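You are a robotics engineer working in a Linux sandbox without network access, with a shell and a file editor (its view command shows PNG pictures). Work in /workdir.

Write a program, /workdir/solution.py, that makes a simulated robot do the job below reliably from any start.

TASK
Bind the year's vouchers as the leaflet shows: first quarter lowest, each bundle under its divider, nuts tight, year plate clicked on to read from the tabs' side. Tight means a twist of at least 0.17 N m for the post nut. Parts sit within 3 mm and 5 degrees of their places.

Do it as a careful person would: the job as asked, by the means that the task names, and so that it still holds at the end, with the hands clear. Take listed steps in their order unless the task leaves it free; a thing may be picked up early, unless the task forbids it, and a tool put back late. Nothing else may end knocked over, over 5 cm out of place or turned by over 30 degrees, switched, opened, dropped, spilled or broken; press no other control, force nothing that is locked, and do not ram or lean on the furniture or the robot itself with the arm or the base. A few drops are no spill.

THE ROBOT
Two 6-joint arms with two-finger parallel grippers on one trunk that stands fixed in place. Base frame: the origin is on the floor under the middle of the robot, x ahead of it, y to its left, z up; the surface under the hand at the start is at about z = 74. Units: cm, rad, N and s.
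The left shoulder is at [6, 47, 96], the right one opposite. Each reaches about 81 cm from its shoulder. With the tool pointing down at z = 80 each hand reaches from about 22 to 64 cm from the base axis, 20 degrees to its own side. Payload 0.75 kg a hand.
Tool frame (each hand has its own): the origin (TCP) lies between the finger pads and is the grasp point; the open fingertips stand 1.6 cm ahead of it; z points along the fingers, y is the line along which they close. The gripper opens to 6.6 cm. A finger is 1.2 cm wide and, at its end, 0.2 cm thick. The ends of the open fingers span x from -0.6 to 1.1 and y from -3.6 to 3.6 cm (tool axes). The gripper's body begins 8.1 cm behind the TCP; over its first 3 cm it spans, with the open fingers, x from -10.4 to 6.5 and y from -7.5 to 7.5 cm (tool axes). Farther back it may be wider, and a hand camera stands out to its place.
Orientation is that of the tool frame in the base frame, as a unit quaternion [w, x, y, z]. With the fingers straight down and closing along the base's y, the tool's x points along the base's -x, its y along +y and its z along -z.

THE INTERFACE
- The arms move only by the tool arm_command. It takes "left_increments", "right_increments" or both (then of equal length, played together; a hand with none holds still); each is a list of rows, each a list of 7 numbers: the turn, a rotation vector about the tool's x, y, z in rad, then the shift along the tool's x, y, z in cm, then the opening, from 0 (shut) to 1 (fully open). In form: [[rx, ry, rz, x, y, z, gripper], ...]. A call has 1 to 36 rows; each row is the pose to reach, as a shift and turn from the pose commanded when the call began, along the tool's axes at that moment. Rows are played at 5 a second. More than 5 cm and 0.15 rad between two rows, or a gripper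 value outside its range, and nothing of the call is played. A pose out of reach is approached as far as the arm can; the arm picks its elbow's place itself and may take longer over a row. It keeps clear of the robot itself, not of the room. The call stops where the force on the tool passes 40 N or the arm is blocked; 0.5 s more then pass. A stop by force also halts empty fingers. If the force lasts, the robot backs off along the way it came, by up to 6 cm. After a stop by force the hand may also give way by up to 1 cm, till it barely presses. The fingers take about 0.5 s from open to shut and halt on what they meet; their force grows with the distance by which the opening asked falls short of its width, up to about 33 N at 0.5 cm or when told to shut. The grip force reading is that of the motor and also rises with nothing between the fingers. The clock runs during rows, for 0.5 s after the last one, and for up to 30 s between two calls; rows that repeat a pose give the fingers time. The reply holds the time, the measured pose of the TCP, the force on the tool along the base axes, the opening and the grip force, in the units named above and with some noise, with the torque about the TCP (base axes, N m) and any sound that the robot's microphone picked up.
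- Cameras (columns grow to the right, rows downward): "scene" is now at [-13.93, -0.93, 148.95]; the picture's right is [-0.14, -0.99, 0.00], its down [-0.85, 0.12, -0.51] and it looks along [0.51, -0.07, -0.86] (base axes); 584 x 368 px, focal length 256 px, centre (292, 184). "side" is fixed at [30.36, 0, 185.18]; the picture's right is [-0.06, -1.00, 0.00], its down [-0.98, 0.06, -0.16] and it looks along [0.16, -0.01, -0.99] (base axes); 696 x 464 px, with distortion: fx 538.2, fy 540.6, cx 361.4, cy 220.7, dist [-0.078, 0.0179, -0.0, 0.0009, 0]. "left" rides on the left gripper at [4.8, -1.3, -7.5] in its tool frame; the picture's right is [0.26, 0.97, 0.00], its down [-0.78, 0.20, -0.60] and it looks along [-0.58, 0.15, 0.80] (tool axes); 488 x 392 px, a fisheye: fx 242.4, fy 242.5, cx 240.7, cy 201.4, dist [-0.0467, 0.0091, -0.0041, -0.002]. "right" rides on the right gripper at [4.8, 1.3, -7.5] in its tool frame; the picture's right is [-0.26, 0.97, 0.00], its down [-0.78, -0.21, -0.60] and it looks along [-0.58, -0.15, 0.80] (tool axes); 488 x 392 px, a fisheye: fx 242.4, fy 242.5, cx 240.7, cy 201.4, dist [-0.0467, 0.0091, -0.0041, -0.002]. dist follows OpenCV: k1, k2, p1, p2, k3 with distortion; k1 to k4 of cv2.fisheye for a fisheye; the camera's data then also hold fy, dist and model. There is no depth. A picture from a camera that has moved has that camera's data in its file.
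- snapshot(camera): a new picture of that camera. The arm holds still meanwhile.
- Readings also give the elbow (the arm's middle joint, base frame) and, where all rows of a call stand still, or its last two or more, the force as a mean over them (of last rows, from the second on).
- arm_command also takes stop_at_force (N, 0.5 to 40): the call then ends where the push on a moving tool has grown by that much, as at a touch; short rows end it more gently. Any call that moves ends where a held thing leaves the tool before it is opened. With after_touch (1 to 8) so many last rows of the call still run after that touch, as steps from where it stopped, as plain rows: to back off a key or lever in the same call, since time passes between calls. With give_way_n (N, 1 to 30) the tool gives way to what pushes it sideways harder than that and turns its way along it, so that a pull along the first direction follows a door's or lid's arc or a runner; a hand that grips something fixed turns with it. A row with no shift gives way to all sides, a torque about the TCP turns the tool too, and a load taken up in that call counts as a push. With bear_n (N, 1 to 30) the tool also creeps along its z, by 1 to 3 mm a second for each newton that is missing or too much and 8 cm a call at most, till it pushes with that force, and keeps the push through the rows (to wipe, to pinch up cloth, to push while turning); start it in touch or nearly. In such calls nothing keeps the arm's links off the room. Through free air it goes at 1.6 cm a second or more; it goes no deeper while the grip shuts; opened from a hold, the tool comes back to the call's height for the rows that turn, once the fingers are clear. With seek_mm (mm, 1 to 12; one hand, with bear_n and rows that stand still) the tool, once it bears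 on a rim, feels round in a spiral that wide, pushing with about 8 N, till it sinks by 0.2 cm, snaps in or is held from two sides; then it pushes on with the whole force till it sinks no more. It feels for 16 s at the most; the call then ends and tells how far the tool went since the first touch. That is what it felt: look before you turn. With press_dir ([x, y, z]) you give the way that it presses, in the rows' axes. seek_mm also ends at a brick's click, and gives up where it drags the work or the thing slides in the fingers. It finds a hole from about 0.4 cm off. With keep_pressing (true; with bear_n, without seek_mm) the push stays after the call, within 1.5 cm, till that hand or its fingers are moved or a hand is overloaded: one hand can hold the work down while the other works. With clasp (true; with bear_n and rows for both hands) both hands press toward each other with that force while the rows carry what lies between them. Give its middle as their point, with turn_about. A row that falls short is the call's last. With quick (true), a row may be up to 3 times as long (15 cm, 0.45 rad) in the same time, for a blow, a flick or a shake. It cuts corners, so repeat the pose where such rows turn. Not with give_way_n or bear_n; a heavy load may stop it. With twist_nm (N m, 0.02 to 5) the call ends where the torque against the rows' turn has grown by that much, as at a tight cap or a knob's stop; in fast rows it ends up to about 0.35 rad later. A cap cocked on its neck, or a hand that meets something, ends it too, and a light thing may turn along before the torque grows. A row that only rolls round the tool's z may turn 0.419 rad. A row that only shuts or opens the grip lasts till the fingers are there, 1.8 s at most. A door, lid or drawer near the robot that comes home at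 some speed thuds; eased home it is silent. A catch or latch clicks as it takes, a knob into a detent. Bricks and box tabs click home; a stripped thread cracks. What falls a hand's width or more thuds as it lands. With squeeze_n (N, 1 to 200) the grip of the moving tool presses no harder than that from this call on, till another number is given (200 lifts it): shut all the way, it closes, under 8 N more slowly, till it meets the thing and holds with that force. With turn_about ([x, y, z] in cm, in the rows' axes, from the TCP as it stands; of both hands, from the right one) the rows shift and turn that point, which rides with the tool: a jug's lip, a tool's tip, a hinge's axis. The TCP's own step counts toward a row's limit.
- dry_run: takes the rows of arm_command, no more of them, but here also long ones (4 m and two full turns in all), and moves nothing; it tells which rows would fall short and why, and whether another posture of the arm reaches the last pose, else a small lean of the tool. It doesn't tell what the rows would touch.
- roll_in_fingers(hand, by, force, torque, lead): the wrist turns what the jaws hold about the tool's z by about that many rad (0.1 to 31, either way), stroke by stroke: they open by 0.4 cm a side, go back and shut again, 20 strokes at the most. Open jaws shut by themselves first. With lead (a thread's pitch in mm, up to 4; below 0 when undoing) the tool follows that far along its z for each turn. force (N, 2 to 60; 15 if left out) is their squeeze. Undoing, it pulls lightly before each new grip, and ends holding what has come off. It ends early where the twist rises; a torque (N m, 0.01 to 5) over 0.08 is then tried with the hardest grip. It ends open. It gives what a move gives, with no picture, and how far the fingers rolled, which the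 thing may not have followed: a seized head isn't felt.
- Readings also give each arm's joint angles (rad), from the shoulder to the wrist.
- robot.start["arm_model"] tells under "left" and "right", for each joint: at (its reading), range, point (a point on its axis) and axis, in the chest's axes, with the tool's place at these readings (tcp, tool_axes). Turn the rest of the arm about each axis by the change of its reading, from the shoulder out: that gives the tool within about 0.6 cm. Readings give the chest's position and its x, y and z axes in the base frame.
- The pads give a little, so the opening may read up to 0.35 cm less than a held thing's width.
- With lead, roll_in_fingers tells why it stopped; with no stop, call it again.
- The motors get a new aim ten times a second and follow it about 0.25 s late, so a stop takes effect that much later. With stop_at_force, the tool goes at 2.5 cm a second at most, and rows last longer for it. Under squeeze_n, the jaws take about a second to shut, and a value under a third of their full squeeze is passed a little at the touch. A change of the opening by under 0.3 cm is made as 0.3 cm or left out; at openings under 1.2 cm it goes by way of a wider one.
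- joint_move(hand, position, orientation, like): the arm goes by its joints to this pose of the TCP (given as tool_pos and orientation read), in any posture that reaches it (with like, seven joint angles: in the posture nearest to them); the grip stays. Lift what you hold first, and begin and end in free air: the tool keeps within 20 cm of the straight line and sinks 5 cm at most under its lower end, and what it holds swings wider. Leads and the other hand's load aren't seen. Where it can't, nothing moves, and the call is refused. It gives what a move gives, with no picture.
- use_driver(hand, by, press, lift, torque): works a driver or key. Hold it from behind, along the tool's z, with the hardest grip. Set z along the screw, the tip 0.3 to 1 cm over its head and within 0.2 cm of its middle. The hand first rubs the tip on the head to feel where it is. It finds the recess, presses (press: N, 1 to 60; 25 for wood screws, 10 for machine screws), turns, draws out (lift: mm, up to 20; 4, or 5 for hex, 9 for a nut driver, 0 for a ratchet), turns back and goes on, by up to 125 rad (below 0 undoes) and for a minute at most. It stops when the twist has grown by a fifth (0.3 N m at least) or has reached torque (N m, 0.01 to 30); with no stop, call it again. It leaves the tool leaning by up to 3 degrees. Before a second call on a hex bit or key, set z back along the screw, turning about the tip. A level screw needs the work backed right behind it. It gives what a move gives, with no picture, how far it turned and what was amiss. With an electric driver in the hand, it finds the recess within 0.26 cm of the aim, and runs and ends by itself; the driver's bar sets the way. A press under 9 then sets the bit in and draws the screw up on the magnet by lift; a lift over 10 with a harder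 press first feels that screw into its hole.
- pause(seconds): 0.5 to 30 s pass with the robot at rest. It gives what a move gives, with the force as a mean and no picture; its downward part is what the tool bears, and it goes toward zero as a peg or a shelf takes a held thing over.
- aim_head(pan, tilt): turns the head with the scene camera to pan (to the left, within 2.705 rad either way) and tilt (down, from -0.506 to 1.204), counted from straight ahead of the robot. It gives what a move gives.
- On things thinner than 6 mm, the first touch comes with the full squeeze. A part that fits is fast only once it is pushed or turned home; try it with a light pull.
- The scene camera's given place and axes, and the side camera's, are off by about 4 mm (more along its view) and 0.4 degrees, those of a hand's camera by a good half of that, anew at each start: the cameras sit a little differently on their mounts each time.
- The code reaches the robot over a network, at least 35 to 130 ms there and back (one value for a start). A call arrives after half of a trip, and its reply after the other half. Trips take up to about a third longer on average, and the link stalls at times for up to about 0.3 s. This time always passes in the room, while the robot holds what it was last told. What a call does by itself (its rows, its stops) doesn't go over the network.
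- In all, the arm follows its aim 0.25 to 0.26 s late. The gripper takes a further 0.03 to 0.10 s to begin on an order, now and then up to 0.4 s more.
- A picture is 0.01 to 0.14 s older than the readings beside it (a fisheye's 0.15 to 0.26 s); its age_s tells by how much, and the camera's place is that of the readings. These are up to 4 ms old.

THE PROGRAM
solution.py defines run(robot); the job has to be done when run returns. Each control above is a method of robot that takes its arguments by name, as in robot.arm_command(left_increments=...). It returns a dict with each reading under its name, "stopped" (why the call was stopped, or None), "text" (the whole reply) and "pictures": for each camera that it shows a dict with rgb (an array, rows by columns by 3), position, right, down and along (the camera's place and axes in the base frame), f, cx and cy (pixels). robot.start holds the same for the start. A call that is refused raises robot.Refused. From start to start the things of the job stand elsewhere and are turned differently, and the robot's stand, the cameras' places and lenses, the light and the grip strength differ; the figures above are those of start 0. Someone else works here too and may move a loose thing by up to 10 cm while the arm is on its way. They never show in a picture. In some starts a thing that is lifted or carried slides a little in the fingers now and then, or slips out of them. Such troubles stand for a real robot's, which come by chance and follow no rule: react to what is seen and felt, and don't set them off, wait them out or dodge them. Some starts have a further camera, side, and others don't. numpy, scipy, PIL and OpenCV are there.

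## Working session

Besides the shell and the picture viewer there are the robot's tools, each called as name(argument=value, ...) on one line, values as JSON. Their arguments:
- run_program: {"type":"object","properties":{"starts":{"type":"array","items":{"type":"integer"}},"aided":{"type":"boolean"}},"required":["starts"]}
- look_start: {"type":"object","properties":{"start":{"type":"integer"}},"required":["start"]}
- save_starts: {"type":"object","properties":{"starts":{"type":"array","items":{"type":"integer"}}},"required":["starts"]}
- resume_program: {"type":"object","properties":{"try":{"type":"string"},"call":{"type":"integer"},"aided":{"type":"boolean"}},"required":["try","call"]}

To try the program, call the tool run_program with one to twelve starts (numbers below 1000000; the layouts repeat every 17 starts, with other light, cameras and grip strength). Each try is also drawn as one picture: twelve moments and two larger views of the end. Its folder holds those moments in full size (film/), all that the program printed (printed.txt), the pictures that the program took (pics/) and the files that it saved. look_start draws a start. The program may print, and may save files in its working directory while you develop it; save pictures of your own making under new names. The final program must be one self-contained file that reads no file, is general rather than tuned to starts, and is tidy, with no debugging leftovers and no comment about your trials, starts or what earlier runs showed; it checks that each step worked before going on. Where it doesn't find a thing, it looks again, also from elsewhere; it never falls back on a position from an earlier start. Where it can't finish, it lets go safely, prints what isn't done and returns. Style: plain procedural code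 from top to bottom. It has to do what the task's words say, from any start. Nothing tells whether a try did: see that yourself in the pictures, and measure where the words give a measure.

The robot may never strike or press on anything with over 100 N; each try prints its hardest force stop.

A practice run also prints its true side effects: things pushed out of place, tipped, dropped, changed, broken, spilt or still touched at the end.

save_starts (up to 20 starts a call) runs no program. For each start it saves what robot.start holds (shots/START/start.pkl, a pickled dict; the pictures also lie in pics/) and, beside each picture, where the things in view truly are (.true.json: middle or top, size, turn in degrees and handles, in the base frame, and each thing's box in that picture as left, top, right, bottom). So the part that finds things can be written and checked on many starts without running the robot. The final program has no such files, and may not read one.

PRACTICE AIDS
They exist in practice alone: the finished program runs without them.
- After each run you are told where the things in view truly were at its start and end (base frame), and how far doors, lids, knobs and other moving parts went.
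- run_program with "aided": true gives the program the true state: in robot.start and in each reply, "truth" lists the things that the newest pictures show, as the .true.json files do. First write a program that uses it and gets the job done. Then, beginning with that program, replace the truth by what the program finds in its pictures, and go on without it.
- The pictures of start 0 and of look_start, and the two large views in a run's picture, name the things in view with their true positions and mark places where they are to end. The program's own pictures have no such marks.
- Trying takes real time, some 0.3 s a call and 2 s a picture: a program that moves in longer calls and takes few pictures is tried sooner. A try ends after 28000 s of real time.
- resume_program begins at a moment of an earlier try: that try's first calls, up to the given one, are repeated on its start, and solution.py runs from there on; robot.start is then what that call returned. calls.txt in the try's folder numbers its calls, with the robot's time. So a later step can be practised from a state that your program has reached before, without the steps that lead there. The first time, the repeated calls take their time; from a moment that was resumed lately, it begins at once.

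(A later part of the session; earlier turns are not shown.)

```bash
cd /workdir; cat src/10_head.py src/20_arm.py
```

```text
"""Binds the year's vouchers: stacks the parts on the binder's posts, tightens the nuts, clicks the plate on.

Poses are 4x4 matrices, in cm. A part's frame lies in the middle of its top face, with x along it and y
toward its holes. A hand's frame lies between its fingertips, with the tool's axes.
"""
import cv2
import numpy as np
from numpy.linalg import inv, norm
from scipy.ndimage import gaussian_filter1d
from scipy.spatial.transform import Rotation

HANDS = ("left", "right")
SIDE = {"left": 1, "right": -1}

# The arms: link lengths, the bend built into the upper arm, and the fingertips in the tool frame.
UPPER_ARM, FOREARM, WRIST_TO_TCP, ARM_BEND = 30.59, 30.0, 19.97, 0.1957
SHOULDER = {hand: np.array([6.0, 47.0 * SIDE[hand], 96.0]) for hand in HANDS}
REACH, SHOULDER_LIMIT = 59.95, 1.205
BACK_OFF = np.array([0.01, -0.024, -0.022, 0.0, 0.046, 0.02])
FULL_OPENING = 6.6
TIP_AHEAD, TIP_NEAR, TIP_FAR = 1.6, 0.88, -0.09

# The work: heights of the table and the card rests, and each part's length, width and thickness.
TABLE, REST = 74.0, 75.2
CLEAR = 86.0
COLOURS = ("red", "yellow", "green", "blue")
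SIZE = {"back": (14.6, 6.0, 0.4), "cover": (14.6, 5.8, 0.4), "bar": (11.0, 1.6, 0.5),
        "first nut": (2.5, 2.5, 1.3), "second nut": (2.5, 2.5, 1.3), "plate": (4.4, 2.0, 0.9),
        "red bundle": (14.0, 5.7, 1.1), "yellow bundle": (14.0, 5.7, 1.4),
        "green bundle": (14.0, 5.7, 1.0), "blue bundle": (14.0, 5.7, 1.3),
        **{colour + " divider": (14.0, 5.7, 0.2) for colour in COLOURS}}
LAYERS = [colour + kind for colour in COLOURS for kind in (" bundle", " divider")] + ["cover", "bar"]
NUTS = ("first nut", "second nut")
TAB_X = {"red": -5.1, "yellow": -1.7, "green": 1.7, "blue": 5.1}
POSTS = ((-3.5, 1.8), (3.5, 1.8))
POST_HEIGHT, POST_RADIUS, TIP_RADIUS, HOLE_RADIUS = 7.8, 0.29, 0.2, 0.375
DBG = []
STUD_Y = -1.55

# The strokes of the year's digits on the plate, and where each digit stands.
DIGITS = {"2": [(-0.29, 0.3), (-0.2, 0.43), (0, 0.49), (0.2, 0.43), (0.27, 0.27), (0.2, 0.08), (-0.2, -0.27), (-0.29, -0.48), (0.3, -0.48)],
          "0": [(0.29 * np.cos(a), 0.5 * np.sin(a) * (1 + 0.2 * np.cos(a) ** 2)) for a in np.linspace(0, 2 * np.pi, 17)],
          "6": [(0.25, 0.37), (0.05, 0.49), (-0.17, 0.42), (-0.28, 0.15), (-0.28, -0.2), (-0.18, -0.44), (0.02, -0.5), (0.22, -0.42),
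                (0.3, -0.2), (0.22, 0.02), (0.03, 0.08), (-0.24, -0.04)]}
YEAR = (("2", -1.42), ("0", -0.5), ("2", 0.39), ("6", 1.3))

# Colours as log brightness, log red/green and log blue/green, less those of the table.
PALETTE = {"table": (0, 0, 0), "shade": (-0.5, 0.02, -0.03), "wood": (-0.25, 0.25, -0.22),
           "white": (0.25, -0.07, 0.14), "black": (-0.85, -0.07, 0.18),
           "maroon": (-0.84, 0.45, 0.08), "red": (-0.44, 0.83, 0.12), "yellow": (-0.1, 0.04, -0.87),
           "green": (-0.44, -0.6, -0.21), "blue": (-0.35, -0.39, 0.67)}
SHADES = list(PALETTE) + ["dark", "finger", "metal"]

# How far a fit may stray from its guess: for a part known to lie level at its height, and for any other.
LEVEL = (0.002, 0.002, 2, 10, 10, 0.03)
LOOSE = (0.2, 0.2, 2, 10, 10, 2)

# Where each hand looks from at first: distance and bearing from the shoulder, height, twist and lean.
LOOKOUTS = ((30, 0.0, 93, 0.0, 0.0), (50, -0.15, 92, 0.3, 0.15), (55, 0.3, 90, -0.2, 0.25), (34, 0.45, 92, 0.4, 0.0),
            (53, 0.68, 92, 0.2, 0.1), (53, 1.1, 91, -0.7, 0.0), (37, 1.0, 93, -0.2, -0.1))

ROBOT = None
ARM = {}        # per hand: calibration, commanded pose, latest reading
PLACE = {}      # per part: where it was last seen
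RESTS = []      # where cards lay on their rests
STACK = []      # the parts that are on the binder
MARKS = []      # resting parts that serve to calibrate the arms, each with its sightings


class Trouble(Exception):
    """A step that did not work."""


# ---------------------------------------------------------------- geometry

def frame(rotation=np.eye(3), position=(0, 0, 0)):
    pose = np.eye(4)
    pose[:3, :3], pose[:3, 3] = rotation, position
    return pose


def turn(axis, angle):
    c, s = np.cos(angle), np.sin(angle)
    i, j = (axis + 1) % 3, (axis + 2) % 3
    rotation = np.eye(3)
    rotation[i, i], rotation[i, j], rotation[j, i], rotation[j, j] = c, -s, s, c
    return rotation


def flat(x=0.0, y=0.0, z=0.0, yaw=0.0):
    return frame(turn(2, yaw), (x, y, z))


def from_vector(vector):
    return frame(Rotation.from_rotvec(vector[:3]).as_matrix(), vector[3:])


def to_vector(pose):
    return np.r_[Rotation.from_matrix(pose[:3, :3]).as_rotvec(), pose[:3, 3]]


def apply(pose, points):
    return np.asarray(points, float) @ pose[:3, :3].T + pose[:3, 3]


def yaw_of(pose):
    return np.arctan2(pose[1, 0] - pose[0, 1], pose[0, 0] + pose[1, 1])


def tilt_of(pose):
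    return np.arccos(np.clip(pose[2, 2], -1, 1))


def levelled(pose, z=None):
    return flat(pose[0, 3], pose[1, 3], pose[2, 3] if z is None else z, yaw_of(pose))


def raised(pose, height):
    return flat(z=height) @ pose


def at_height(pose, z):
    return raised(pose, z - pose[2, 3])


def apart(a, b):
    """The distance and the angle between two poses."""
    step = to_vector(inv(a) @ b)
    return norm(step[3:]), norm(step[:3])


def wrapped(angle):
    return (angle + np.pi) % (2 * np.pi) - np.pi


def pointing_down(yaw=0.0, lean=0.0, roll=0.0):
    """A hand that points down with its camera behind it, and leans forward about its closing line."""
    return frame(turn(2, yaw) @ turn(0, roll) @ turn(1, -lean) @ np.diag([-1.0, 1.0, -1.0]))


TCP_TO_TIP = flat(z=TIP_AHEAD)
CAMERA_MOUNT = {"left": from_vector([-0.5437, -0.4186, 1.2633, 4.77, -1.265, -7.5 - TIP_AHEAD]),
                "right": from_vector([-0.4483, -0.5822, 1.7584, 4.77, 1.265, -7.5 - TIP_AHEAD])}


# ---------------------------------------------------------------- kinematics

def chain(hand, joints):
    """The fingertips' pose, and a point on each joint's axis with that axis."""
    waist = turn(2, joints[0])
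    fore = waist @ turn(1, joints[1] + joints[2])
    rolled = fore @ turn(2, joints[3])
    tool = rolled @ turn(1, joints[4]) @ turn(2, joints[5])
    elbow = SHOULDER[hand] + UPPER_ARM * (waist @ turn(1, joints[1] + ARM_BEND))[:, 2]
    wrist = elbow + FOREARM * fore[:, 2]
    pivots = np.array([SHOULDER[hand], SHOULDER[hand], elbow, wrist, wrist, wrist])
    axes = np.array([waist[:, 2], waist[:, 1], waist[:, 1], fore[:, 2], rolled[:, 1], tool[:, 2]])
    return frame(tool, wrist + (WRIST_TO_TCP + TIP_AHEAD) * tool[:, 2]), pivots, axes


def wrist_of(hand, pose):
    return pose[:3, 3] - (WRIST_TO_TCP + TIP_AHEAD) * pose[:3, 2] - SHOULDER[hand]


def solve_joints(hand, pose):
    wrist = wrist_of(hand, pose)
    waist = np.arctan2(wrist[1], wrist[0])
    bend = np.arccos(np.clip((wrist @ wrist - UPPER_ARM ** 2 - FOREARM ** 2) / (2 * UPPER_ARM * FOREARM), -1, 1))
    upper = np.arctan2(norm(wrist[:2]), wrist[2]) - np.arctan2(FOREARM * np.sin(bend), UPPER_ARM + FOREARM * np.cos(bend))
    rest = (turn(2, waist) @ turn(1, upper + bend)).T @ pose[:3, :3]
    return np.array([waist, upper - ARM_BEND, bend + ARM_BEND, np.arctan2(rest[1, 2], rest[0, 2]),
                     np.arccos(np.clip(rest[2, 2], -1, 1)), np.arctan2(rest[2, 1], -rest[2, 0])])


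def base_error(hand):
    shoulder = frame(position=SHOULDER[hand])
    return shoulder @ from_vector(ARM[hand]["errors"][6:]) @ inv(shoulder)


def true_pose(hand, joints=None):
    """Where the fingertips truly are when the joints read so."""
    joints = ARM[hand]["joints"] if joints is None else joints
    return base_error(hand) @ chain(hand, joints + ARM[hand]["errors"][:6])[0]


def joints_for(hand, pose):
    """What the joints read when the fingertips truly are at this pose."""
    joints = solve_joints(hand, inv(base_error(hand)) @ pose) - ARM[hand]["errors"][:6]
    joints[5] = wrapped(joints[5])
    return joints


def overreach(hand, pose):
    """How far the wrist would be beyond what the arm's length and the shoulder's range allow."""
    wrist = wrist_of(hand, inv(base_error(hand)) @ pose)
    radius = np.sqrt(max(REACH ** 2 - wrist[2] ** 2, 0))
    if -20 < wrist[2] < 5:
        upper = SHOULDER_LIMIT + ARM_BEND + ARM[hand]["errors"][1]
        radius = min(radius, UPPER_ARM * np.sin(upper) + np.sqrt(FOREARM ** 2 - (UPPER_ARM * np.cos(upper) - wrist[2]) ** 2))
    return norm(wrist[:2]) - radius


def reachable(hand, pose, spare=0.0):
    if overreach(hand, pose) > -spare:
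        return False
    joints = joints_for(hand, pose)
    return joints[2] < 2.3 and abs(joints[3]) < 1.5 and 0.35 < joints[4] < 2.0 and abs(joints[5]) < 2.95 - 0.15 * spare


def within_reach(hand, pose):
    """The pose, drawn in toward the shoulder as far as it has to be."""
    outward = wrist_of(hand, pose)[:2]
    return flat(*(-max(overreach(hand, pose), 0) * outward / norm(outward))) @ pose


# ---------------------------------------------------------------- motion

def take_readings(reply):
    """Notes each arm's joints, refined by the tool's pose, which is read more finely."""
    for hand in HANDS:
        w, x, y, z = reply[hand + "_orientation"]
        joints = np.delete(reply[hand + "_joint angles"], 2) * np.where([1, 0, 0, 1, 0, 1], -SIDE[hand], 1)
        tips, pivots, axes = chain(hand, joints)
        tool = tips @ inv(TCP_TO_TIP)
        miss = np.r_[(Rotation.from_quat([x, y, z, w]) * Rotation.from_matrix(tool[:3, :3].T)).as_rotvec(),
                     (reply[hand + "_tool_pos"] - tool[:3, 3]) / 6, np.zeros(6)]
        slopes = np.vstack([axes.T, np.cross(axes, tool[:3, 3] - pivots).T / 6, np.eye(6)])
        ARM[hand].update(joints=joints + np.linalg.lstsq(slopes, miss, rcond=None)[0], gap=reply[hand + "_finger_gap"],
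                         force=np.array(reply[hand + "_force"]))
    return reply


def lose_aim(hand):
    """Notes that the robot has changed the commanded pose by itself."""
    ARM[hand].update(aim=ARM[hand]["joints"].copy(), aim_known=False)


def regain_aim(hand):
    """Makes the commanded pose known again by naming it outright. The hand must be in free air."""
    arm = ARM[hand]
    tool = chain(hand, arm["joints"])[0] @ inv(TCP_TO_TIP)
    x, y, z, w = Rotation.from_matrix(tool[:3, :3]).as_quat().tolist()
    arm["aim"] = arm["joints"].copy()
    try:
        take_readings(ROBOT.joint_move(hand=hand, position=tool[:3, 3].tolist(), orientation=[w, x, y, z]))
        arm["aim_known"] = True
    except ROBOT.Refused:
        pass


def play(hand, aims, rest=2, **options):
    """Commands these joint angles one after the other. Returns the last reply."""
    arm = ARM[hand]
    aims = [np.maximum(aim, (-9, -9, ARM_BEND + 0.24, -9, -9, -9)) for aim in list(aims) + [aims[-1]] * rest]
    while aims:
        batch, aims = aims[:36], aims[36:]
        origin = inv(chain(hand, arm["aim"])[0] @ inv(TCP_TO_TIP))
        rows = [[*to_vector(origin @ chain(hand, aim)[0] @ inv(TCP_TO_TIP)).tolist(), arm["opening"]] for aim in batch]
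        reply = take_readings(ROBOT.arm_command(**{hand + "_increments": rows}, **options))
        arm["aim"] = batch[-1].copy()
        if reply["stopped"] or "commanded pose" in reply["text"]:
            lose_aim(hand)
            if reply["stopped"] and not {"stop_at_force", "twist_nm"} & set(options):
                raise Trouble(f"the {hand} arm was stopped: {reply['stopped']}")
            break
    return reply


def follow(hand, path, **options):
    """Moves along these true poses, keeping the lead that the command needs over the soft joints."""
    arm = ARM[hand]
    lead = np.clip(arm["aim"] - arm["joints"], -0.05, 0.05)
    return play(hand, [joints_for(hand, within_reach(hand, pose)) + lead for pose in path], **options)


def line(start, goal, step):
    """Poses along the straight way, no farther apart than the step."""
    distance, angle = apart(start, goal)
    count = int(max(distance / step, angle / (0.04 * step))) + 1
    change = to_vector(inv(start) @ goal)
    return [start @ from_vector(change * (i + 1) / count) for i in range(count)]


def glide(hand, goal, stride=1.5):
    """Goes straight to the goal, correcting its course after each stride."""
    for pose in line(true_pose(hand), goal, stride):
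        follow(hand, line(true_pose(hand), pose, 0.3 * stride))


def settle(hand, goal, tolerance=0.1):
    """Comes down on a near goal again and again, so that friction acts alike each time, till it is met."""
    arm = ARM[hand]
    follow(hand, line(true_pose(hand), raised(goal, 1.5), 1.5) + [raised(goal, z) for z in (0.9, 0.4, 0.15, 0)])
    for attempt in range(14):
        pose = true_pose(hand)
        swing, shift = to_vector(goal @ inv(pose))[:3], goal[:3, 3] - pose[:3, 3]
        if norm(shift[:2]) + 2 * abs(swing[2]) < tolerance * (1 + attempt / 14) and abs(shift[2]) < 0.1 + tolerance / 2 and norm(swing) < 0.02:
            return
        swing[:2] *= norm(swing[:2]) > 0.012
        gain, aim = 1.0 if attempt < 2 else 0.6, chain(hand, arm["aim"])[0]
        aim = solve_joints(hand, frame(Rotation.from_rotvec(gain * swing).as_matrix() @ aim[:3, :3], aim[:3, 3] + gain * shift))
        play(hand, [aim + share * BACK_OFF for share in (0.6, 1, 1, 0.7, 0.4, 0.2, 0.1, 0)])
    if apart(true_pose(hand), goal)[0] > 0.2 + 2 * tolerance:
        raise Trouble(f"the {hand} hand does not come to its place")


def rise(hand, z=CLEAR):
    """Goes straight up till the fingertips are this high."""
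    for _ in range(3):
        pose = true_pose(hand)
        if pose[2, 3] < z - 0.7:
            follow(hand, line(pose, at_height(pose, z), 1.0))


def travel(hand, goal):
    """Goes over everything to a goal in free air, swinging round the shoulder and keeping a load level."""
    rise(hand)
    if not ARM[hand]["aim_known"]:
        regain_aim(hand)
    start, goal = true_pose(hand), within_reach(hand, goal)
    change = joints_for(hand, goal) - ARM[hand]["joints"]
    spin = change[0] - change[5]
    spin += wrapped(yaw_of(goal @ inv(start)) - spin)
    lean = Rotation.from_matrix(start[:3, :3].T @ turn(2, -spin) @ goal[:3, :3]).as_rotvec()
    ends = [wrist_of(hand, pose) for pose in (start, goal)]
    ends = np.array([[norm(wrist[:2]), np.arctan2(wrist[1], wrist[0]), pose[2, 3]] for wrist, pose in zip(ends, (start, goal))])
    length = norm((ends[1] - ends[0]) * [1, 75, 1]) + 22 * norm(lean)
    count = int(max(length / 2.8, (abs(spin) + norm(lean)) / 0.075)) + 3
    path = []
    for share in (1 - np.cos(np.pi * np.arange(1, count + 1) / count)) / 2:
        radius, bearing, z = ends[0] + share * (ends[1] - ends[0])
        rotation = turn(2, share * spin) @ start[:3, :3] @ Rotation.from_rotvec(share * lean).as_matrix()
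        place = SHOULDER[hand] + radius * turn(2, bearing)[:, 0] + (WRIST_TO_TCP + TIP_AHEAD) * rotation[:, 2]
        path.append(frame(rotation, (place[0], place[1], z)))
    follow(hand, path)


def set_grip(hand, gap, squeeze=None):
    """Opens or shuts the fingers. Returns the gap that they come to."""
    ARM[hand]["opening"] = float(np.clip(gap / FULL_OPENING, 0, 1))
    play(hand, [ARM[hand]["aim"]], rest=5 if gap == 0 else 2, **({"squeeze_n": squeeze} if squeeze else {}))
    return ARM[hand]["gap"]


def park(hand):
    home = flat(30, 47 * SIDE[hand], 94) @ pointing_down()
    if apart(true_pose(hand), home)[0] > 4:
        travel(hand, home)


def wake(robot):
    global ROBOT
    ROBOT = robot
    for record in (PLACE, RESTS, STACK, MARKS):
        record.clear()
    for hand in HANDS:
        ARM[hand] = {"errors": np.zeros(12), "mount": CAMERA_MOUNT[hand], "opening": 1.0, "table colours": []}
    take_readings(robot.start)
    for hand in HANDS:
        lose_aim(hand)
```

```bash
cd /workdir; cat src/30_see.py
```

```text
# ---------------------------------------------------------------- pictures

def project(view, points):
    """The pixels at which the fisheye shows these points of its own frame."""
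    picture = view["picture"]
    radius = np.hypot(points[..., 0], points[..., 1]) + 1e-9
    angle = np.arctan2(radius, points[..., 2])
    scale = angle * np.polyval([*picture["dist"][3::-1], 1], angle * angle) / radius
    return np.stack([picture["f"] * points[..., 0] * scale + picture["cx"],
                     picture["fy"] * points[..., 1] * scale + picture["cy"]], -1)


def sample(image, pixels):
    pixels = np.clip(pixels, -5, 2000).astype(np.float32)
    return cv2.remap(image, pixels[..., 0], pixels[..., 1], cv2.INTER_LINEAR)


def camera_pose(view):
    return true_pose(view["hand"], view["joints"]) @ ARM[view["hand"]]["mount"]


def plan_view(view, plane, half, scale):
    """The pixels that show a square grid on a plane given in the base frame, with the grid's steps."""
    steps = np.arange(-round(half * scale), round(half * scale) + 1) / scale
    x, y = np.meshgrid(steps, steps)
    return project(view, apply(inv(camera_pose(view)) @ plane, np.stack([x, y, 0 * x], -1))), steps


def hull_mask(view, pose, corners):
    """The pixels that a convex body covers; the pose is in the camera's frame."""
    corners = apply(pose, corners)
    shares = np.linspace(0, 1, 9)[:, None, None, None]
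    pixels = project(view, (corners[:, None] * shares + corners[None] * (1 - shares)).reshape(-1, 3))
    mask = np.zeros(view["picture"]["rgb"].shape[:2], np.uint8)
    return cv2.fillConvexPoly(mask, cv2.convexHull(np.round(pixels).astype(np.int32)), 1)


def hide(view, mask):
    view["open"] = view["open"] * (1 - cv2.dilate(mask, np.ones((5, 5), np.uint8)))


def look(hand):
    """Takes a picture with this hand's camera and sorts its pixels by colour."""
    arm = ARM[hand]
    picture = ROBOT.snapshot(camera=hand)["pictures"][hand]
    rows, columns = np.indices(picture["rgb"].shape[:2])
    inside = np.hypot(columns - picture["cx"], rows - picture["cy"]) < 247
    view = {"hand": hand, "picture": picture, "joints": arm["joints"].copy(), "gap": arm["gap"],
            "rgb": picture["rgb"].astype(np.float32), "open": inside.astype(np.float32)}
    for side in (1, -1):
        for sections in (((0, 0.25), (3.0, 1.5)), ((2.9, 2.3), (6.5, 3.6)), ((6.5, 3.6), (10, 3.6))):
            corners = [(x, side * (arm["gap"] / 2 + y), -back) for back, thick in sections for y in (0, thick)
                       for x in (TIP_FAR - 0.36 * back, TIP_NEAR + 0.22 * back)]
            hide(view, hull_mask(view, inv(arm["mount"]), corners))
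    logs = np.log(cv2.GaussianBlur(view["rgb"], (0, 0), 0.7) + 8)
    tones = np.dstack([logs.mean(2), logs[..., 0] - logs[..., 1], logs[..., 2] - logs[..., 1]])
    if len(arm["table colours"]) < 7:
        pixels, _ = plan_view(view, levelled(true_pose(hand), TABLE), 16, 1)
        seen = sample(tones, pixels)[sample(view["open"], pixels) > 0.9]
        arm["table colours"].append(np.median(seen, 0))
    view["tones"] = tones - np.median(arm["table colours"], 0)
    bare = ((norm(view["tones"][..., 1:], axis=2) < 0.06) * view["open"])[::4, ::4]
    shadow = cv2.GaussianBlur(bare * view["tones"][::4, ::4, 0], (0, 0), 9) / (cv2.GaussianBlur(bare, (0, 0), 9) + 0.03)
    view["tones"][..., 0] -= cv2.resize(shadow, inside.shape[::-1])
    scaled = view["tones"] / np.float32([0.25, 0.09, 0.09])
    centres = (np.array(list(PALETTE.values())) / [0.25, 0.09, 0.09]).astype(np.float32)
    odds = scaled @ centres.T - (centres ** 2).sum(1) / 2
    odds = np.exp(odds - odds.max(2, keepdims=True))
    view["shades"] = {name: np.ascontiguousarray(share) for name, share in zip(PALETTE, np.moveaxis(odds / odds.sum(2, keepdims=True), 2, 0))}
    light, red, blue = np.moveaxis(view["tones"], 2, 0)
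    view["shades"]["dark"] = cv2.morphologyEx(view["shades"]["maroon"] + view["shades"]["black"], cv2.MORPH_CLOSE, np.ones((9, 9)))
    view["shades"]["finger"] = np.clip(-light - 0.1, 0, 0.8)
    view["shades"]["metal"] = np.clip(np.min([(blue - red - 0.03) / 0.07, (light + 0.7) / 0.2, (0.3 - np.abs(blue)) / 0.05,
                                              (0.16 - np.abs(red)) / 0.05], 0), 0, 1)
    return view


# ---------------------------------------------------------------- outlines
# An outline is an array of edge points: place (3), direction (3), outward direction (3), the depth of the
# side face below it, and the colour inside.

def edge(start, end, outward, shade, depth=0.0, step=0.25):
    start, end = np.array(start, float), np.array(end, float)
    length = norm(end - start)
    along = (end - start) / length
    return np.array([[*(start + along * distance), *along, *outward, depth, SHADES.index(shade)]
                     for distance in np.linspace(0.2, length - 0.2, max(int(length / step), 3))])


def rectangle(x0, x1, y0, y1, shade, depth=0.0, z=0.0, sides="SNWE"):
    ends = {"S": ((x0, y0, z), (x1, y0, z), (0, -1, 0)), "N": ((x0, y1, z), (x1, y1, z), (0, 1, 0)),
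            "W": ((x0, y0, z), (x0, y1, z), (-1, 0, 0)), "E": ((x1, y0, z), (x1, y1, z), (1, 0, 0))}
    return np.vstack([edge(*ends[side], shade, depth) for side in sides])


def circle(x, y, z, radius, shade, outward=1, depth=0.0, count=16):
    angles = np.arange(count) * 2 * np.pi / count
    return np.array([[x + radius * c, y + radius * s, z, -s, c, 0, outward * c, outward * s, 0, depth, SHADES.index(shade)]
                     for c, s in zip(np.cos(angles), np.sin(angles))])


def shade_of(name):
    return "white" if "bundle" in name else {"back": "black", "cover": "maroon", "bar": "metal"}.get(name, name.split()[0])


def holes_of(name):
    return [(x, 0.0 if name == "bar" else y) for x, y in POSTS]


def outline(name):
    length, width, thick = SIZE[name]
    x, y, shade, colour = length / 2, width / 2, shade_of(name), name.split()[0]
    parts = [] if name == "back" else [circle(*hole, 0, HOLE_RADIUS, shade, -1, 0.2 * ("divider" in name)) for hole in holes_of(name)]
    if "bundle" in name:
        parts += [rectangle(-4.3, x, -y, y, shade, thick, sides="SNE"), rectangle(-6.57, -4.32, -y, y, colour, sides="WE"),
                  rectangle(-6.57, -4.32, -y, y, colour, thick, sides="SN")]
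    elif "divider" in name:
        body, tab = rectangle(-x, x, -y, y, shade, thick), TAB_X[colour]
        parts += [body[(body[:, 7] > -0.5) | (np.abs(body[:, 0] - tab) > 1.8)],
                  rectangle(tab - 1.5, tab + 1.5, -3.95, -y, shade, thick, sides="S")]
    else:
        parts.append(rectangle(-x, x, -y, y, "dark" if name == "cover" else shade, thick))
    return np.vstack(parts)


def post_outline(post, eye, low):
    """A post's tip, and its flanks from this height up, as seen from a point in the back's frame."""
    parts = [circle(*post, POST_HEIGHT, TIP_RADIUS, "metal", count=20)]
    across, slant = np.cross((0, 0, 1), eye - (*post, 0)), norm(eye[:2] - post) / (eye[2] - POST_HEIGHT)
    for outward in (across / norm(across), -across / norm(across)) if slant > 0.15 else ():
        flank = np.array([*post, 0]) + POST_RADIUS * outward
        neck = flank + (0, 0, POST_HEIGHT - 1.2)
        parts.append(edge(neck, neck + (0, 0, 1.2) - (POST_RADIUS - TIP_RADIUS) * outward, outward, "metal", step=0.15))
        if low < POST_HEIGHT - 2:
            parts.append(edge(flank + (0, 0, low), neck, outward, "metal", step=0.25))
    return np.vstack(parts)


def finger_outline(gap):
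    parts = []
    for side in (1, -1):
        far, near = np.array([TIP_FAR, side * gap / 2, 0]), np.array([TIP_NEAR, side * gap / 2, 0])
        back = near + (0, side * 0.231, 0)
        parts += [edge(far, far + 2.6 * np.array([-0.353, side * 0.095, -1]), (-1, -side, 0), "finger", step=0.15),
                  edge(far, near, (0, -side, 0), "finger", step=0.12),
                  edge(back, back + 1.6 * np.array([0.21, side * 0.405, -1]), (1, 0, 0), "finger", step=0.1)]
    return np.vstack(parts)


def probe(view, pixels, normal, shades, reach):
    """Looks across edge points for the edge: by colour when far off, by contrast when near.

    Returns how far out it lies and how strong it is; the strength is negative where the view is blocked.
    """
    offsets = np.arange(-reach - 2, reach + 2.01, 0.25)
    probes = pixels[:, None] + normal[:, None] * offsets[:, None]
    if reach >= 3:
        share = np.zeros(probes.shape[:2], np.float32)
        for shade in np.unique(shades):
            share[shades == shade] = sample(view["shades"][SHADES[int(shade)]], probes[shades == shade])
        strength = -gaussian_filter1d(share, 4, axis=1, order=1) / 0.02
    else:
        colour = sum(sample(view["rgb"], probes + shift * normal[:, None, ::-1] * [-1, 1]) for shift in (-1, 0, 1)) / 3
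        strength = norm(gaussian_filter1d(colour, 2.5, axis=1, order=1), axis=2)
    each = np.arange(len(pixels))
    peak = np.argmax((strength * np.exp(-(offsets / reach / 2) ** 2))[:, 8:-8], 1) + 8
    for _ in range(2):
        peak += (strength[each, peak + 1] > strength[each, peak]) * 1 - (strength[each, peak - 1] > strength[each, peak])
    a, b, c = (strength[each, peak + shift] for shift in (-1, 0, 1))
    miss = offsets[peak] + 0.25 * np.clip((a - c) / np.minimum(a - 2 * b + c, -1e-9) / 2, -1, 1)
    return miss, np.where(sample(view["open"], probes).min(1) > 0.5, np.abs(b) * (b >= np.maximum(a, c)) * (b > 0), -1)


def traced(view, pose, edges):
    """The outline's pixels, and the direction straight out from each."""
    pixels = project(view, apply(pose, edges[:, :3]))
    along, outward = (project(view, apply(pose, edges[:, :3] + 0.01 * edges[:, i:i + 3])) - pixels for i in (3, 6))
    normal = along[:, ::-1] * [-1, 1]
    return pixels, normal * (np.sign((outward * normal).sum(1)) / norm(normal, axis=1))[:, None]


def find_edges(view, pose, edges, reach):
    """Pairs outline points with edges in the picture. Where a side face shows, its top or its foot will do."""
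    tops, shades = edges[:, :3], edges[:, 10]
    pixels, normal = traced(view, pose, edges)
    feet = tops - np.outer(edges[:, 9], (0, 0, 1))
    face = ((project(view, apply(pose, feet)) - pixels) * normal).sum(1)
    blurred = (edges[:, 9] > 0.8) & (face > 0.4) & (face <= 3)
    points = np.where(((face > 0) & ~blurred)[:, None], feet, tops)
    miss, strength = probe(view, project(view, apply(pose, points)), normal, shades, reach)
    strength[blurred & (reach < 2)] = -1
    if face.max() > 3:
        top_miss, top_strength = probe(view, pixels, normal, shades, reach)
        on_top = (face > 3) & (top_strength > strength)
        if reach >= 3:
            same = np.abs(top_miss - miss - face) < 1.5
            on_top = np.where(same, (face > 3) & (np.abs(top_miss) < np.abs(miss)), on_top)
        points[on_top], miss[on_top], strength[on_top] = tops[on_top], top_miss[on_top], top_strength[on_top]
    found = strength > 1
    return points[found], project(view, apply(pose, points[found])), normal[found], miss[found], (strength >= 0).sum()


def fit(view, pose, edges, reaches, slack):
    """Moves a pose, given in the camera's frame, till the outline lies on the picture's edges.

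    The slack tells how far it may be off, in its own axes. Returns the pose, its weight matrix, the share
    of the outline that is in view, and the share of that which was found.
    """
    first, hold = pose, np.diag(0.25 / np.array(slack) ** 2)
    for reach in reaches:
        points, pixels, normal, miss, usable = find_edges(view, pose, edges, reach)
        if len(miss) < 8:
            return {"pose": first, "weight": np.zeros((6, 6)), "seen": 0.0, "found": 0.0}
        slopes = np.stack([((project(view, apply(pose @ from_vector(1e-4 * unit), points)) - pixels) * normal).sum(1)
                           for unit in np.eye(6)], 1) * 1e4
        step, drift, pull = np.zeros(6), to_vector(inv(first) @ pose), hold * max(reach / 1.5, 1) ** 2
        for _ in range(6):
            trust = 1 / (1 + ((miss - slopes @ step) / max(0.3, reach / 4)) ** 2)
            weight = slopes.T @ (slopes * trust[:, None])
            step = np.linalg.solve(weight + pull, slopes.T @ (trust * miss) - pull @ drift)
        pose = pose @ from_vector(step)
    return {"pose": pose, "weight": 4 * weight, "seen": usable / len(edges),
            "found": (np.abs(miss - slopes @ step) < 0.8).sum() / usable}


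def find_mount(views):
    """Finds how the camera truly sits on the hand, from the fingers in its pictures."""
    arm, fits = ARM[views[0]["hand"]], []
    for view in views:
        whole = dict(view, open=np.ones_like(view["open"]))
        fits.append(fit(whole, inv(CAMERA_MOUNT[view["hand"]]), finger_outline(view["gap"]),
                        (16, 10, 6, 4, 3, 1.5, 1.5), (0.004, 0.004, 0.004, 1, 1, 1)))
    steps = [to_vector(CAMERA_MOUNT[views[0]["hand"]] @ one["pose"]) for one in fits if one["found"] > 0.75]
    if steps:
        arm["mount"] = inv(from_vector(np.median(steps, 0))) @ CAMERA_MOUNT[views[0]["hand"]]


# ---------------------------------------------------------------- finding the flat parts

def patches(name):
    """Where a part shows its colours and where it doesn't, as weighted rectangles."""
    x, y = SIZE[name][0] / 2, SIZE[name][1] / 2
    shade, colour = shade_of(name), name.split()[0]
    if "bundle" in name:
        return [(-4.3, x, -y, y, shade, 0.7), (-6.6, -4.3, -y, y, colour, 0.7), (-x - 1.5, x + 1.5, -y - 1.5, y + 1.5, shade, -0.4),
                (-x - 1.5, x + 1.5, -y - 1.5, y + 1.5, colour, -0.6)]
    body = [(-x, x, -y, y, shade, 1.4), (-x - 1.2, x + 1.2, -y - 1.2, y + 1.2, shade, -0.75)]
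    return body + ([(TAB_X[colour] - 1.5, TAB_X[colour] + 1.5, -3.9, -y, shade, 0.15)] if "divider" in name else [])


def rough_places(view, names, centre, half, yaws):
    """For each part, the two best matches of its colours around this point, with their scores."""
    scale, rim = 3, 9
    pixels, steps = plan_view(view, flat(*centre), half + rim, scale)
    x, y = np.meshgrid(steps + centre[0], steps + centre[1])
    on_table = sample(view["open"], pixels) * (x > 19) * (x < 86)
    plans = {shade: sample(view["shades"][shade], pixels) * on_table.astype(np.float32)
             for shade in {patch[4] for name in names for patch in patches(name)}}
    size, count, middle = len(steps), len(steps) - 2 * rim * scale, (len(steps) - 1) / 2
    matches = {name: [] for name in names}
    for yaw in yaws:
        spin = cv2.getRotationMatrix2D((middle, middle), np.degrees(yaw), 1)
        sums = {shade: cv2.integral(cv2.warpAffine(plan, spin, (size, size)), sdepth=cv2.CV_32F) for shade, plan in plans.items()}
        for name in names:
            score = 0
            for *bounds, shade, weight in patches(name):
                j0, j1, i0, i1 = (int((bound + rim) * scale + 1) for bound in bounds)
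                total = sums[shade][i1:i1 + count] - sums[shade][i0:i0 + count]
                score = score + (total[:, j1:j1 + count] - total[:, j0:j0 + count]) * (weight / (i1 - i0) / (j1 - j0))
            _, best, _, (j, i) = cv2.minMaxLoc(score)
            matches[name].append((best, flat(*centre, yaw) @ flat(steps[j + rim * scale], steps[i + rim * scale])))
    for name in names:
        ranked = sorted(matches[name], key=lambda match: -match[0])
        matches[name] = ranked[:1] + [match for match in ranked if apart(match[1], ranked[0][1])[0] > 4][:1]
    return matches


def share_of(view, pose, bounds, shade, z=0.0):
    """How much of this rectangle has the colour, as far as it is in view; the pose is in the camera's frame."""
    x, y = np.meshgrid(np.linspace(*bounds[:2], 14)[1:-1], np.linspace(*bounds[2:], 10)[1:-1])
    pixels = project(view, apply(pose, np.stack([x, y, 0 * x + z], -1)))
    shown = sample(view["open"], pixels)
    return (sample(view["shades"][shade], pixels) * shown).sum() / max(shown.sum(), 12)


def post_contrast(view, pose, low=0.5):
    """How much the posts stand out from what is behind them; the pose is in the camera's frame."""
    contrasts = []
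    for post in POSTS:
        across = np.cross((0, 0, 1), inv(pose)[:3, 3] - (*post, 0))
        points = np.array([[(*post, z) + shift * across / norm(across) for shift in (-0.6, 0, 0.6)]
                           for z in np.linspace(low, POST_HEIGHT - 0.2, 30)])
        pixels = project(view, apply(pose, points))
        shown, colours = sample(view["open"], pixels).min(1) > 0.5, sample(view["rgb"], pixels)
        contrasts.append(np.median(norm(colours[:, ::2] - colours[:, 1:2], axis=2).min(1)[shown]) if shown.sum() > 9 else np.nan)
    return np.mean(contrasts)


def right_way_round(view, name, pose):
    """Tells a part's sides apart by its posts, stud or tab. None if the picture can't."""
    ways = [pose, pose @ flat(yaw=np.pi)]
    if name == "back":
        votes = [post_contrast(view, way) / 6 for way in ways]
        if "back" in PLACE:
            votes = [2 * np.cos(yaw_of(inv(PLACE["back"]) @ camera_pose(view) @ way)) for way in ways]
    elif name == "cover":
        votes = [2 - 2 * share_of(view, way, (-0.9, 0.9, STUD_Y - 0.3, STUD_Y + 0.3), "maroon", 0.5) for way in ways]
    elif "divider" in name:
        votes = [2 * share_of(view, way, patches(name)[2][:4], shade_of(name)) for way in ways]
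    else:
        return pose
    return ways[int(np.argmax(votes))] if max(votes) > 1 and max(votes) > 2 * min(votes) and np.isfinite(votes).all() else None


def hole_depth(view, pose, radius):
    """How much darker or redder a spot is than the ring round it; the pose is in the camera's frame."""
    spot, ring = (sample(view["tones"], project(view, apply(pose, circle(0, 0, 0, r, "metal")[None, :, :3])))[0] for r in (0.18, radius))
    change = np.median(ring, 0) - spot.mean(0)
    return change[0] + change[2] - change[1]


def fit_part(view, name, guess, either_way=False, slack=LOOSE):
    """Fits a flat part from a guess in the camera's frame. Returns the sighting, or None if it isn't there."""
    edges, fits = outline(name), []
    for roll, stiff in ((0, LEVEL), (0, slack), (0.08, LEVEL[:5] + (5,)), (-0.08, LEVEL[:5] + (5,)))[:1 if slack == LEVEL else 4]:
        pose = fit(view, guess @ frame(turn(0, roll)), edges, (10, 6, 4, 3, 2.5), stiff)["pose"]
        pose = right_way_round(view, name, pose) if either_way else pose
        if pose is not None:
            fits.append(fit(view, pose, edges, (4, 3, 2.5, 1.5, 1.25)[2 * (stiff == LEVEL and not fits):], slack))
            if fits[-1]["found"] > 0.9 or fits[-1]["seen"] < 0.3:
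                break
    best = max(fits, key=lambda one: one["found"], default=None)
    if best is None or best["seen"] < 0.45 or best["found"] < (0.6 if name == "bar" else 0.72):
        return None
    if any(share_of(view, best["pose"], bounds, shade) < 0.4 for *bounds, shade, weight in patches(name) if weight > 0.5):
        return None
    if name == "bar" and not all(hole_depth(view, best["pose"] @ flat(x, y), 0.65) > 0.1 for x, y in holes_of(name)):
        return None
    return dict(best, hand=view["hand"], joints=view["joints"], name=name)


def seen_pose(sighting):
    return camera_pose(sighting) @ sighting["pose"]


def resting_height(name):
    return (TABLE if "bundle" in name or name in ("back", "plate", *NUTS) else REST) + SIZE[name][2]


def search(view, names, centre=None, half=22):
    """Sightings of those of the flat parts that the picture shows."""
    camera = camera_pose(view)
    if centre is None:
        centre = camera[:2, 3] + 12 * camera[:2, 2]
    sightings = {}
    for name, matches in rough_places(view, names, (*centre, REST), half, np.radians(np.arange(0, 360, 10))).items():
        for score, guess in matches:
            eye = camera[:3, 3]
            guess[:3, 3] = eye + (guess[:3, 3] - eye) * (eye[2] - resting_height(name)) / (eye[2] - REST)
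            sighting = score > 0.3 and fit_part(view, name, inv(camera) @ guess, True, LEVEL if name == "bar" else LOOSE)
            if sighting and tilt_of(seen_pose(sighting)) < 0.25 and abs(seen_pose(sighting)[2, 3] - REST) < 4:
                sightings[name] = sighting
                break
    return sightings


def find_posts(view, guess, low):
    """The back's pose from its posts, which show from this height up, if they are within 6 mm of the guess."""
    pose, steps = inv(camera_pose(view)) @ guess, np.linspace(-0.6, 0.6, 41)
    smooth = cv2.GaussianBlur(view["rgb"], (0, 0), 0.6)
    slopes = [cv2.Scharr(smooth, cv2.CV_32F, *order) / 32 for order in ((1, 0), (0, 1))]
    outlines, scores = [post_outline(post, inv(pose)[:3, 3], low) for post in POSTS], []
    for edges in outlines:
        normal = traced(view, pose, edges)[1]
        shifts = np.array([(x, y, 0) for x in steps for y in steps])
        pixels = project(view, apply(pose, edges[:, :3] + shifts[:, None]))
        shown = sample(view["open"], pixels)
        if shown[len(shifts) // 2, :20].mean() < 0.7:
            return None
        across, along = (norm(sample(slopes[0], pixels) * way[:, :1] + sample(slopes[1], pixels) * way[:, 1:], axis=2)
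                         for way in (normal, normal[:, ::-1] * [-1, 1]))
        clarity = np.maximum(across - along, 0)
        scores.append(((clarity / (clarity + 6) * shown).sum(1) / np.maximum(shown.sum(1), 0.7 * len(edges))).reshape(41, 41))
    scores = [cv2.dilate(score, np.ones((3, 1))) / 2 + score / 2 - 0.1 * (steps[:, None] ** 2 + steps ** 2) for score in scores]
    both = scores[0][:, :, None] + scores[1][:, None] - 0.3 * (steps[:, None] - steps) ** 2
    i, first, second = np.unravel_index(np.argmax(both), both.shape)
    change = flat(steps[i], POSTS[0][1] + (steps[first] + steps[second]) / 2, 0, (steps[second] - steps[first]) / 7) @ flat(y=-POSTS[0][1])
    result = fit(view, pose @ change, np.vstack(outlines), (1.25, 1.25), (0.001, 0.001, 0.01, 0.05, 0.05, 0.05))
    DBG[:] = [both.max() / 2, min(scores[0][i, first], scores[1][i, second]), result["found"], result["seen"]]
    return levelled(camera_pose(view) @ result["pose"])


# ---------------------------------------------------------------- calibration

def calibrate(rounds=2):
    """Adjusts each arm's joint offsets and footing, and the marks, till all sightings agree."""
    size = 24 + 4 * len(MARKS)
    leeway = [0.02, 0.015, 0.015, 0.05, 0.04, 0.06, 0.008, 0.008, 1e-4, 0.4, 0.4, 0.5] * 2
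    for mark in MARKS:
        leeway += [3, 30, 30, mark["height leeway"]]
    hold = 1 / np.array(leeway) ** 2
    for left in range(rounds - 1, -1, -1):
        state = np.r_[ARM["left"]["errors"], ARM["right"]["errors"],
                      np.ravel([[0, 0, 0, mark["pose"][2, 3] - mark["height"]] for mark in MARKS])]
        normal, gradient = np.diag(hold), hold * state
        for index, mark in enumerate(MARKS):
            place = mark["pose"][:3, 3]
            for sighting in mark["sightings"]:
                hand = sighting["hand"]
                tips, pivots, axes = chain(hand, sighting["joints"] + ARM[hand]["errors"][:6])
                miss = to_vector(inv(mark["pose"]) @ base_error(hand) @ tips @ ARM[hand]["mount"] @ sighting["pose"])
                axes, pivots = np.vstack([axes, np.eye(3)]), np.vstack([pivots, [SHOULDER[hand]] * 3])
                slopes = np.vstack([np.c_[axes, np.cross(axes, place - pivots)], np.eye(6)[3:]]).T
                slopes = np.c_[np.kron(np.eye(2), mark["pose"][:3, :3].T) @ slopes, -np.eye(6)[:, 2:]]
                weight = sighting["certainty"] / (1 + miss @ sighting["certainty"] @ miss / (12 * 4 ** max(left - 1, 0)))
                slots = np.r_[12 * HANDS.index(hand) + np.arange(12), 24 + 4 * index + np.arange(4)]
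                normal[np.ix_(slots, slots)] += slopes.T @ weight @ slopes
                gradient[slots] += slopes.T @ weight @ miss
        step = -np.linalg.solve(normal, gradient)
        for index, hand in enumerate(HANDS):
            ARM[hand]["errors"] = ARM[hand]["errors"] + step[12 * index:12 * index + 12]
        for mark, (yaw, x, y, z) in zip(MARKS, step[24:size].reshape(-1, 4)):
            mark["pose"] = mark["pose"] @ flat(x, y, z, yaw)


def add_sighting(sighting, tolerance=0.25, height=None):
    """Files a sighting of a level part under its mark, or under a new one if the part has moved."""
    pose = seen_pose(sighting)
    floor = np.diag([0.006 if "divider" in sighting["name"] else 0.003, 0.002, 0.001, 0.02, 0.02, 0.03]) ** 2
    sighting["certainty"] = inv(inv(sighting["weight"] + 1e-3 * np.eye(6)) + floor)
    marks = [mark for mark in MARKS if mark["name"] == sighting["name"] and mark["current"]]
    if not marks or apart(marks[0]["pose"], levelled(pose))[0] > tolerance or apart(marks[0]["pose"], levelled(pose))[1] > tolerance / 8:
        forget_mark(sighting["name"])
        marks = [{"name": sighting["name"], "pose": levelled(pose, height), "sightings": [], "current": True,
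                  "height": height or pose[2, 3], "height leeway": 0.05 if height else 1.0}]
        MARKS.append(marks[0])
    marks[0]["sightings"].append(sighting)


def forget_mark(name):
    for mark in MARKS:
        mark["current"] &= mark["name"] != name
```

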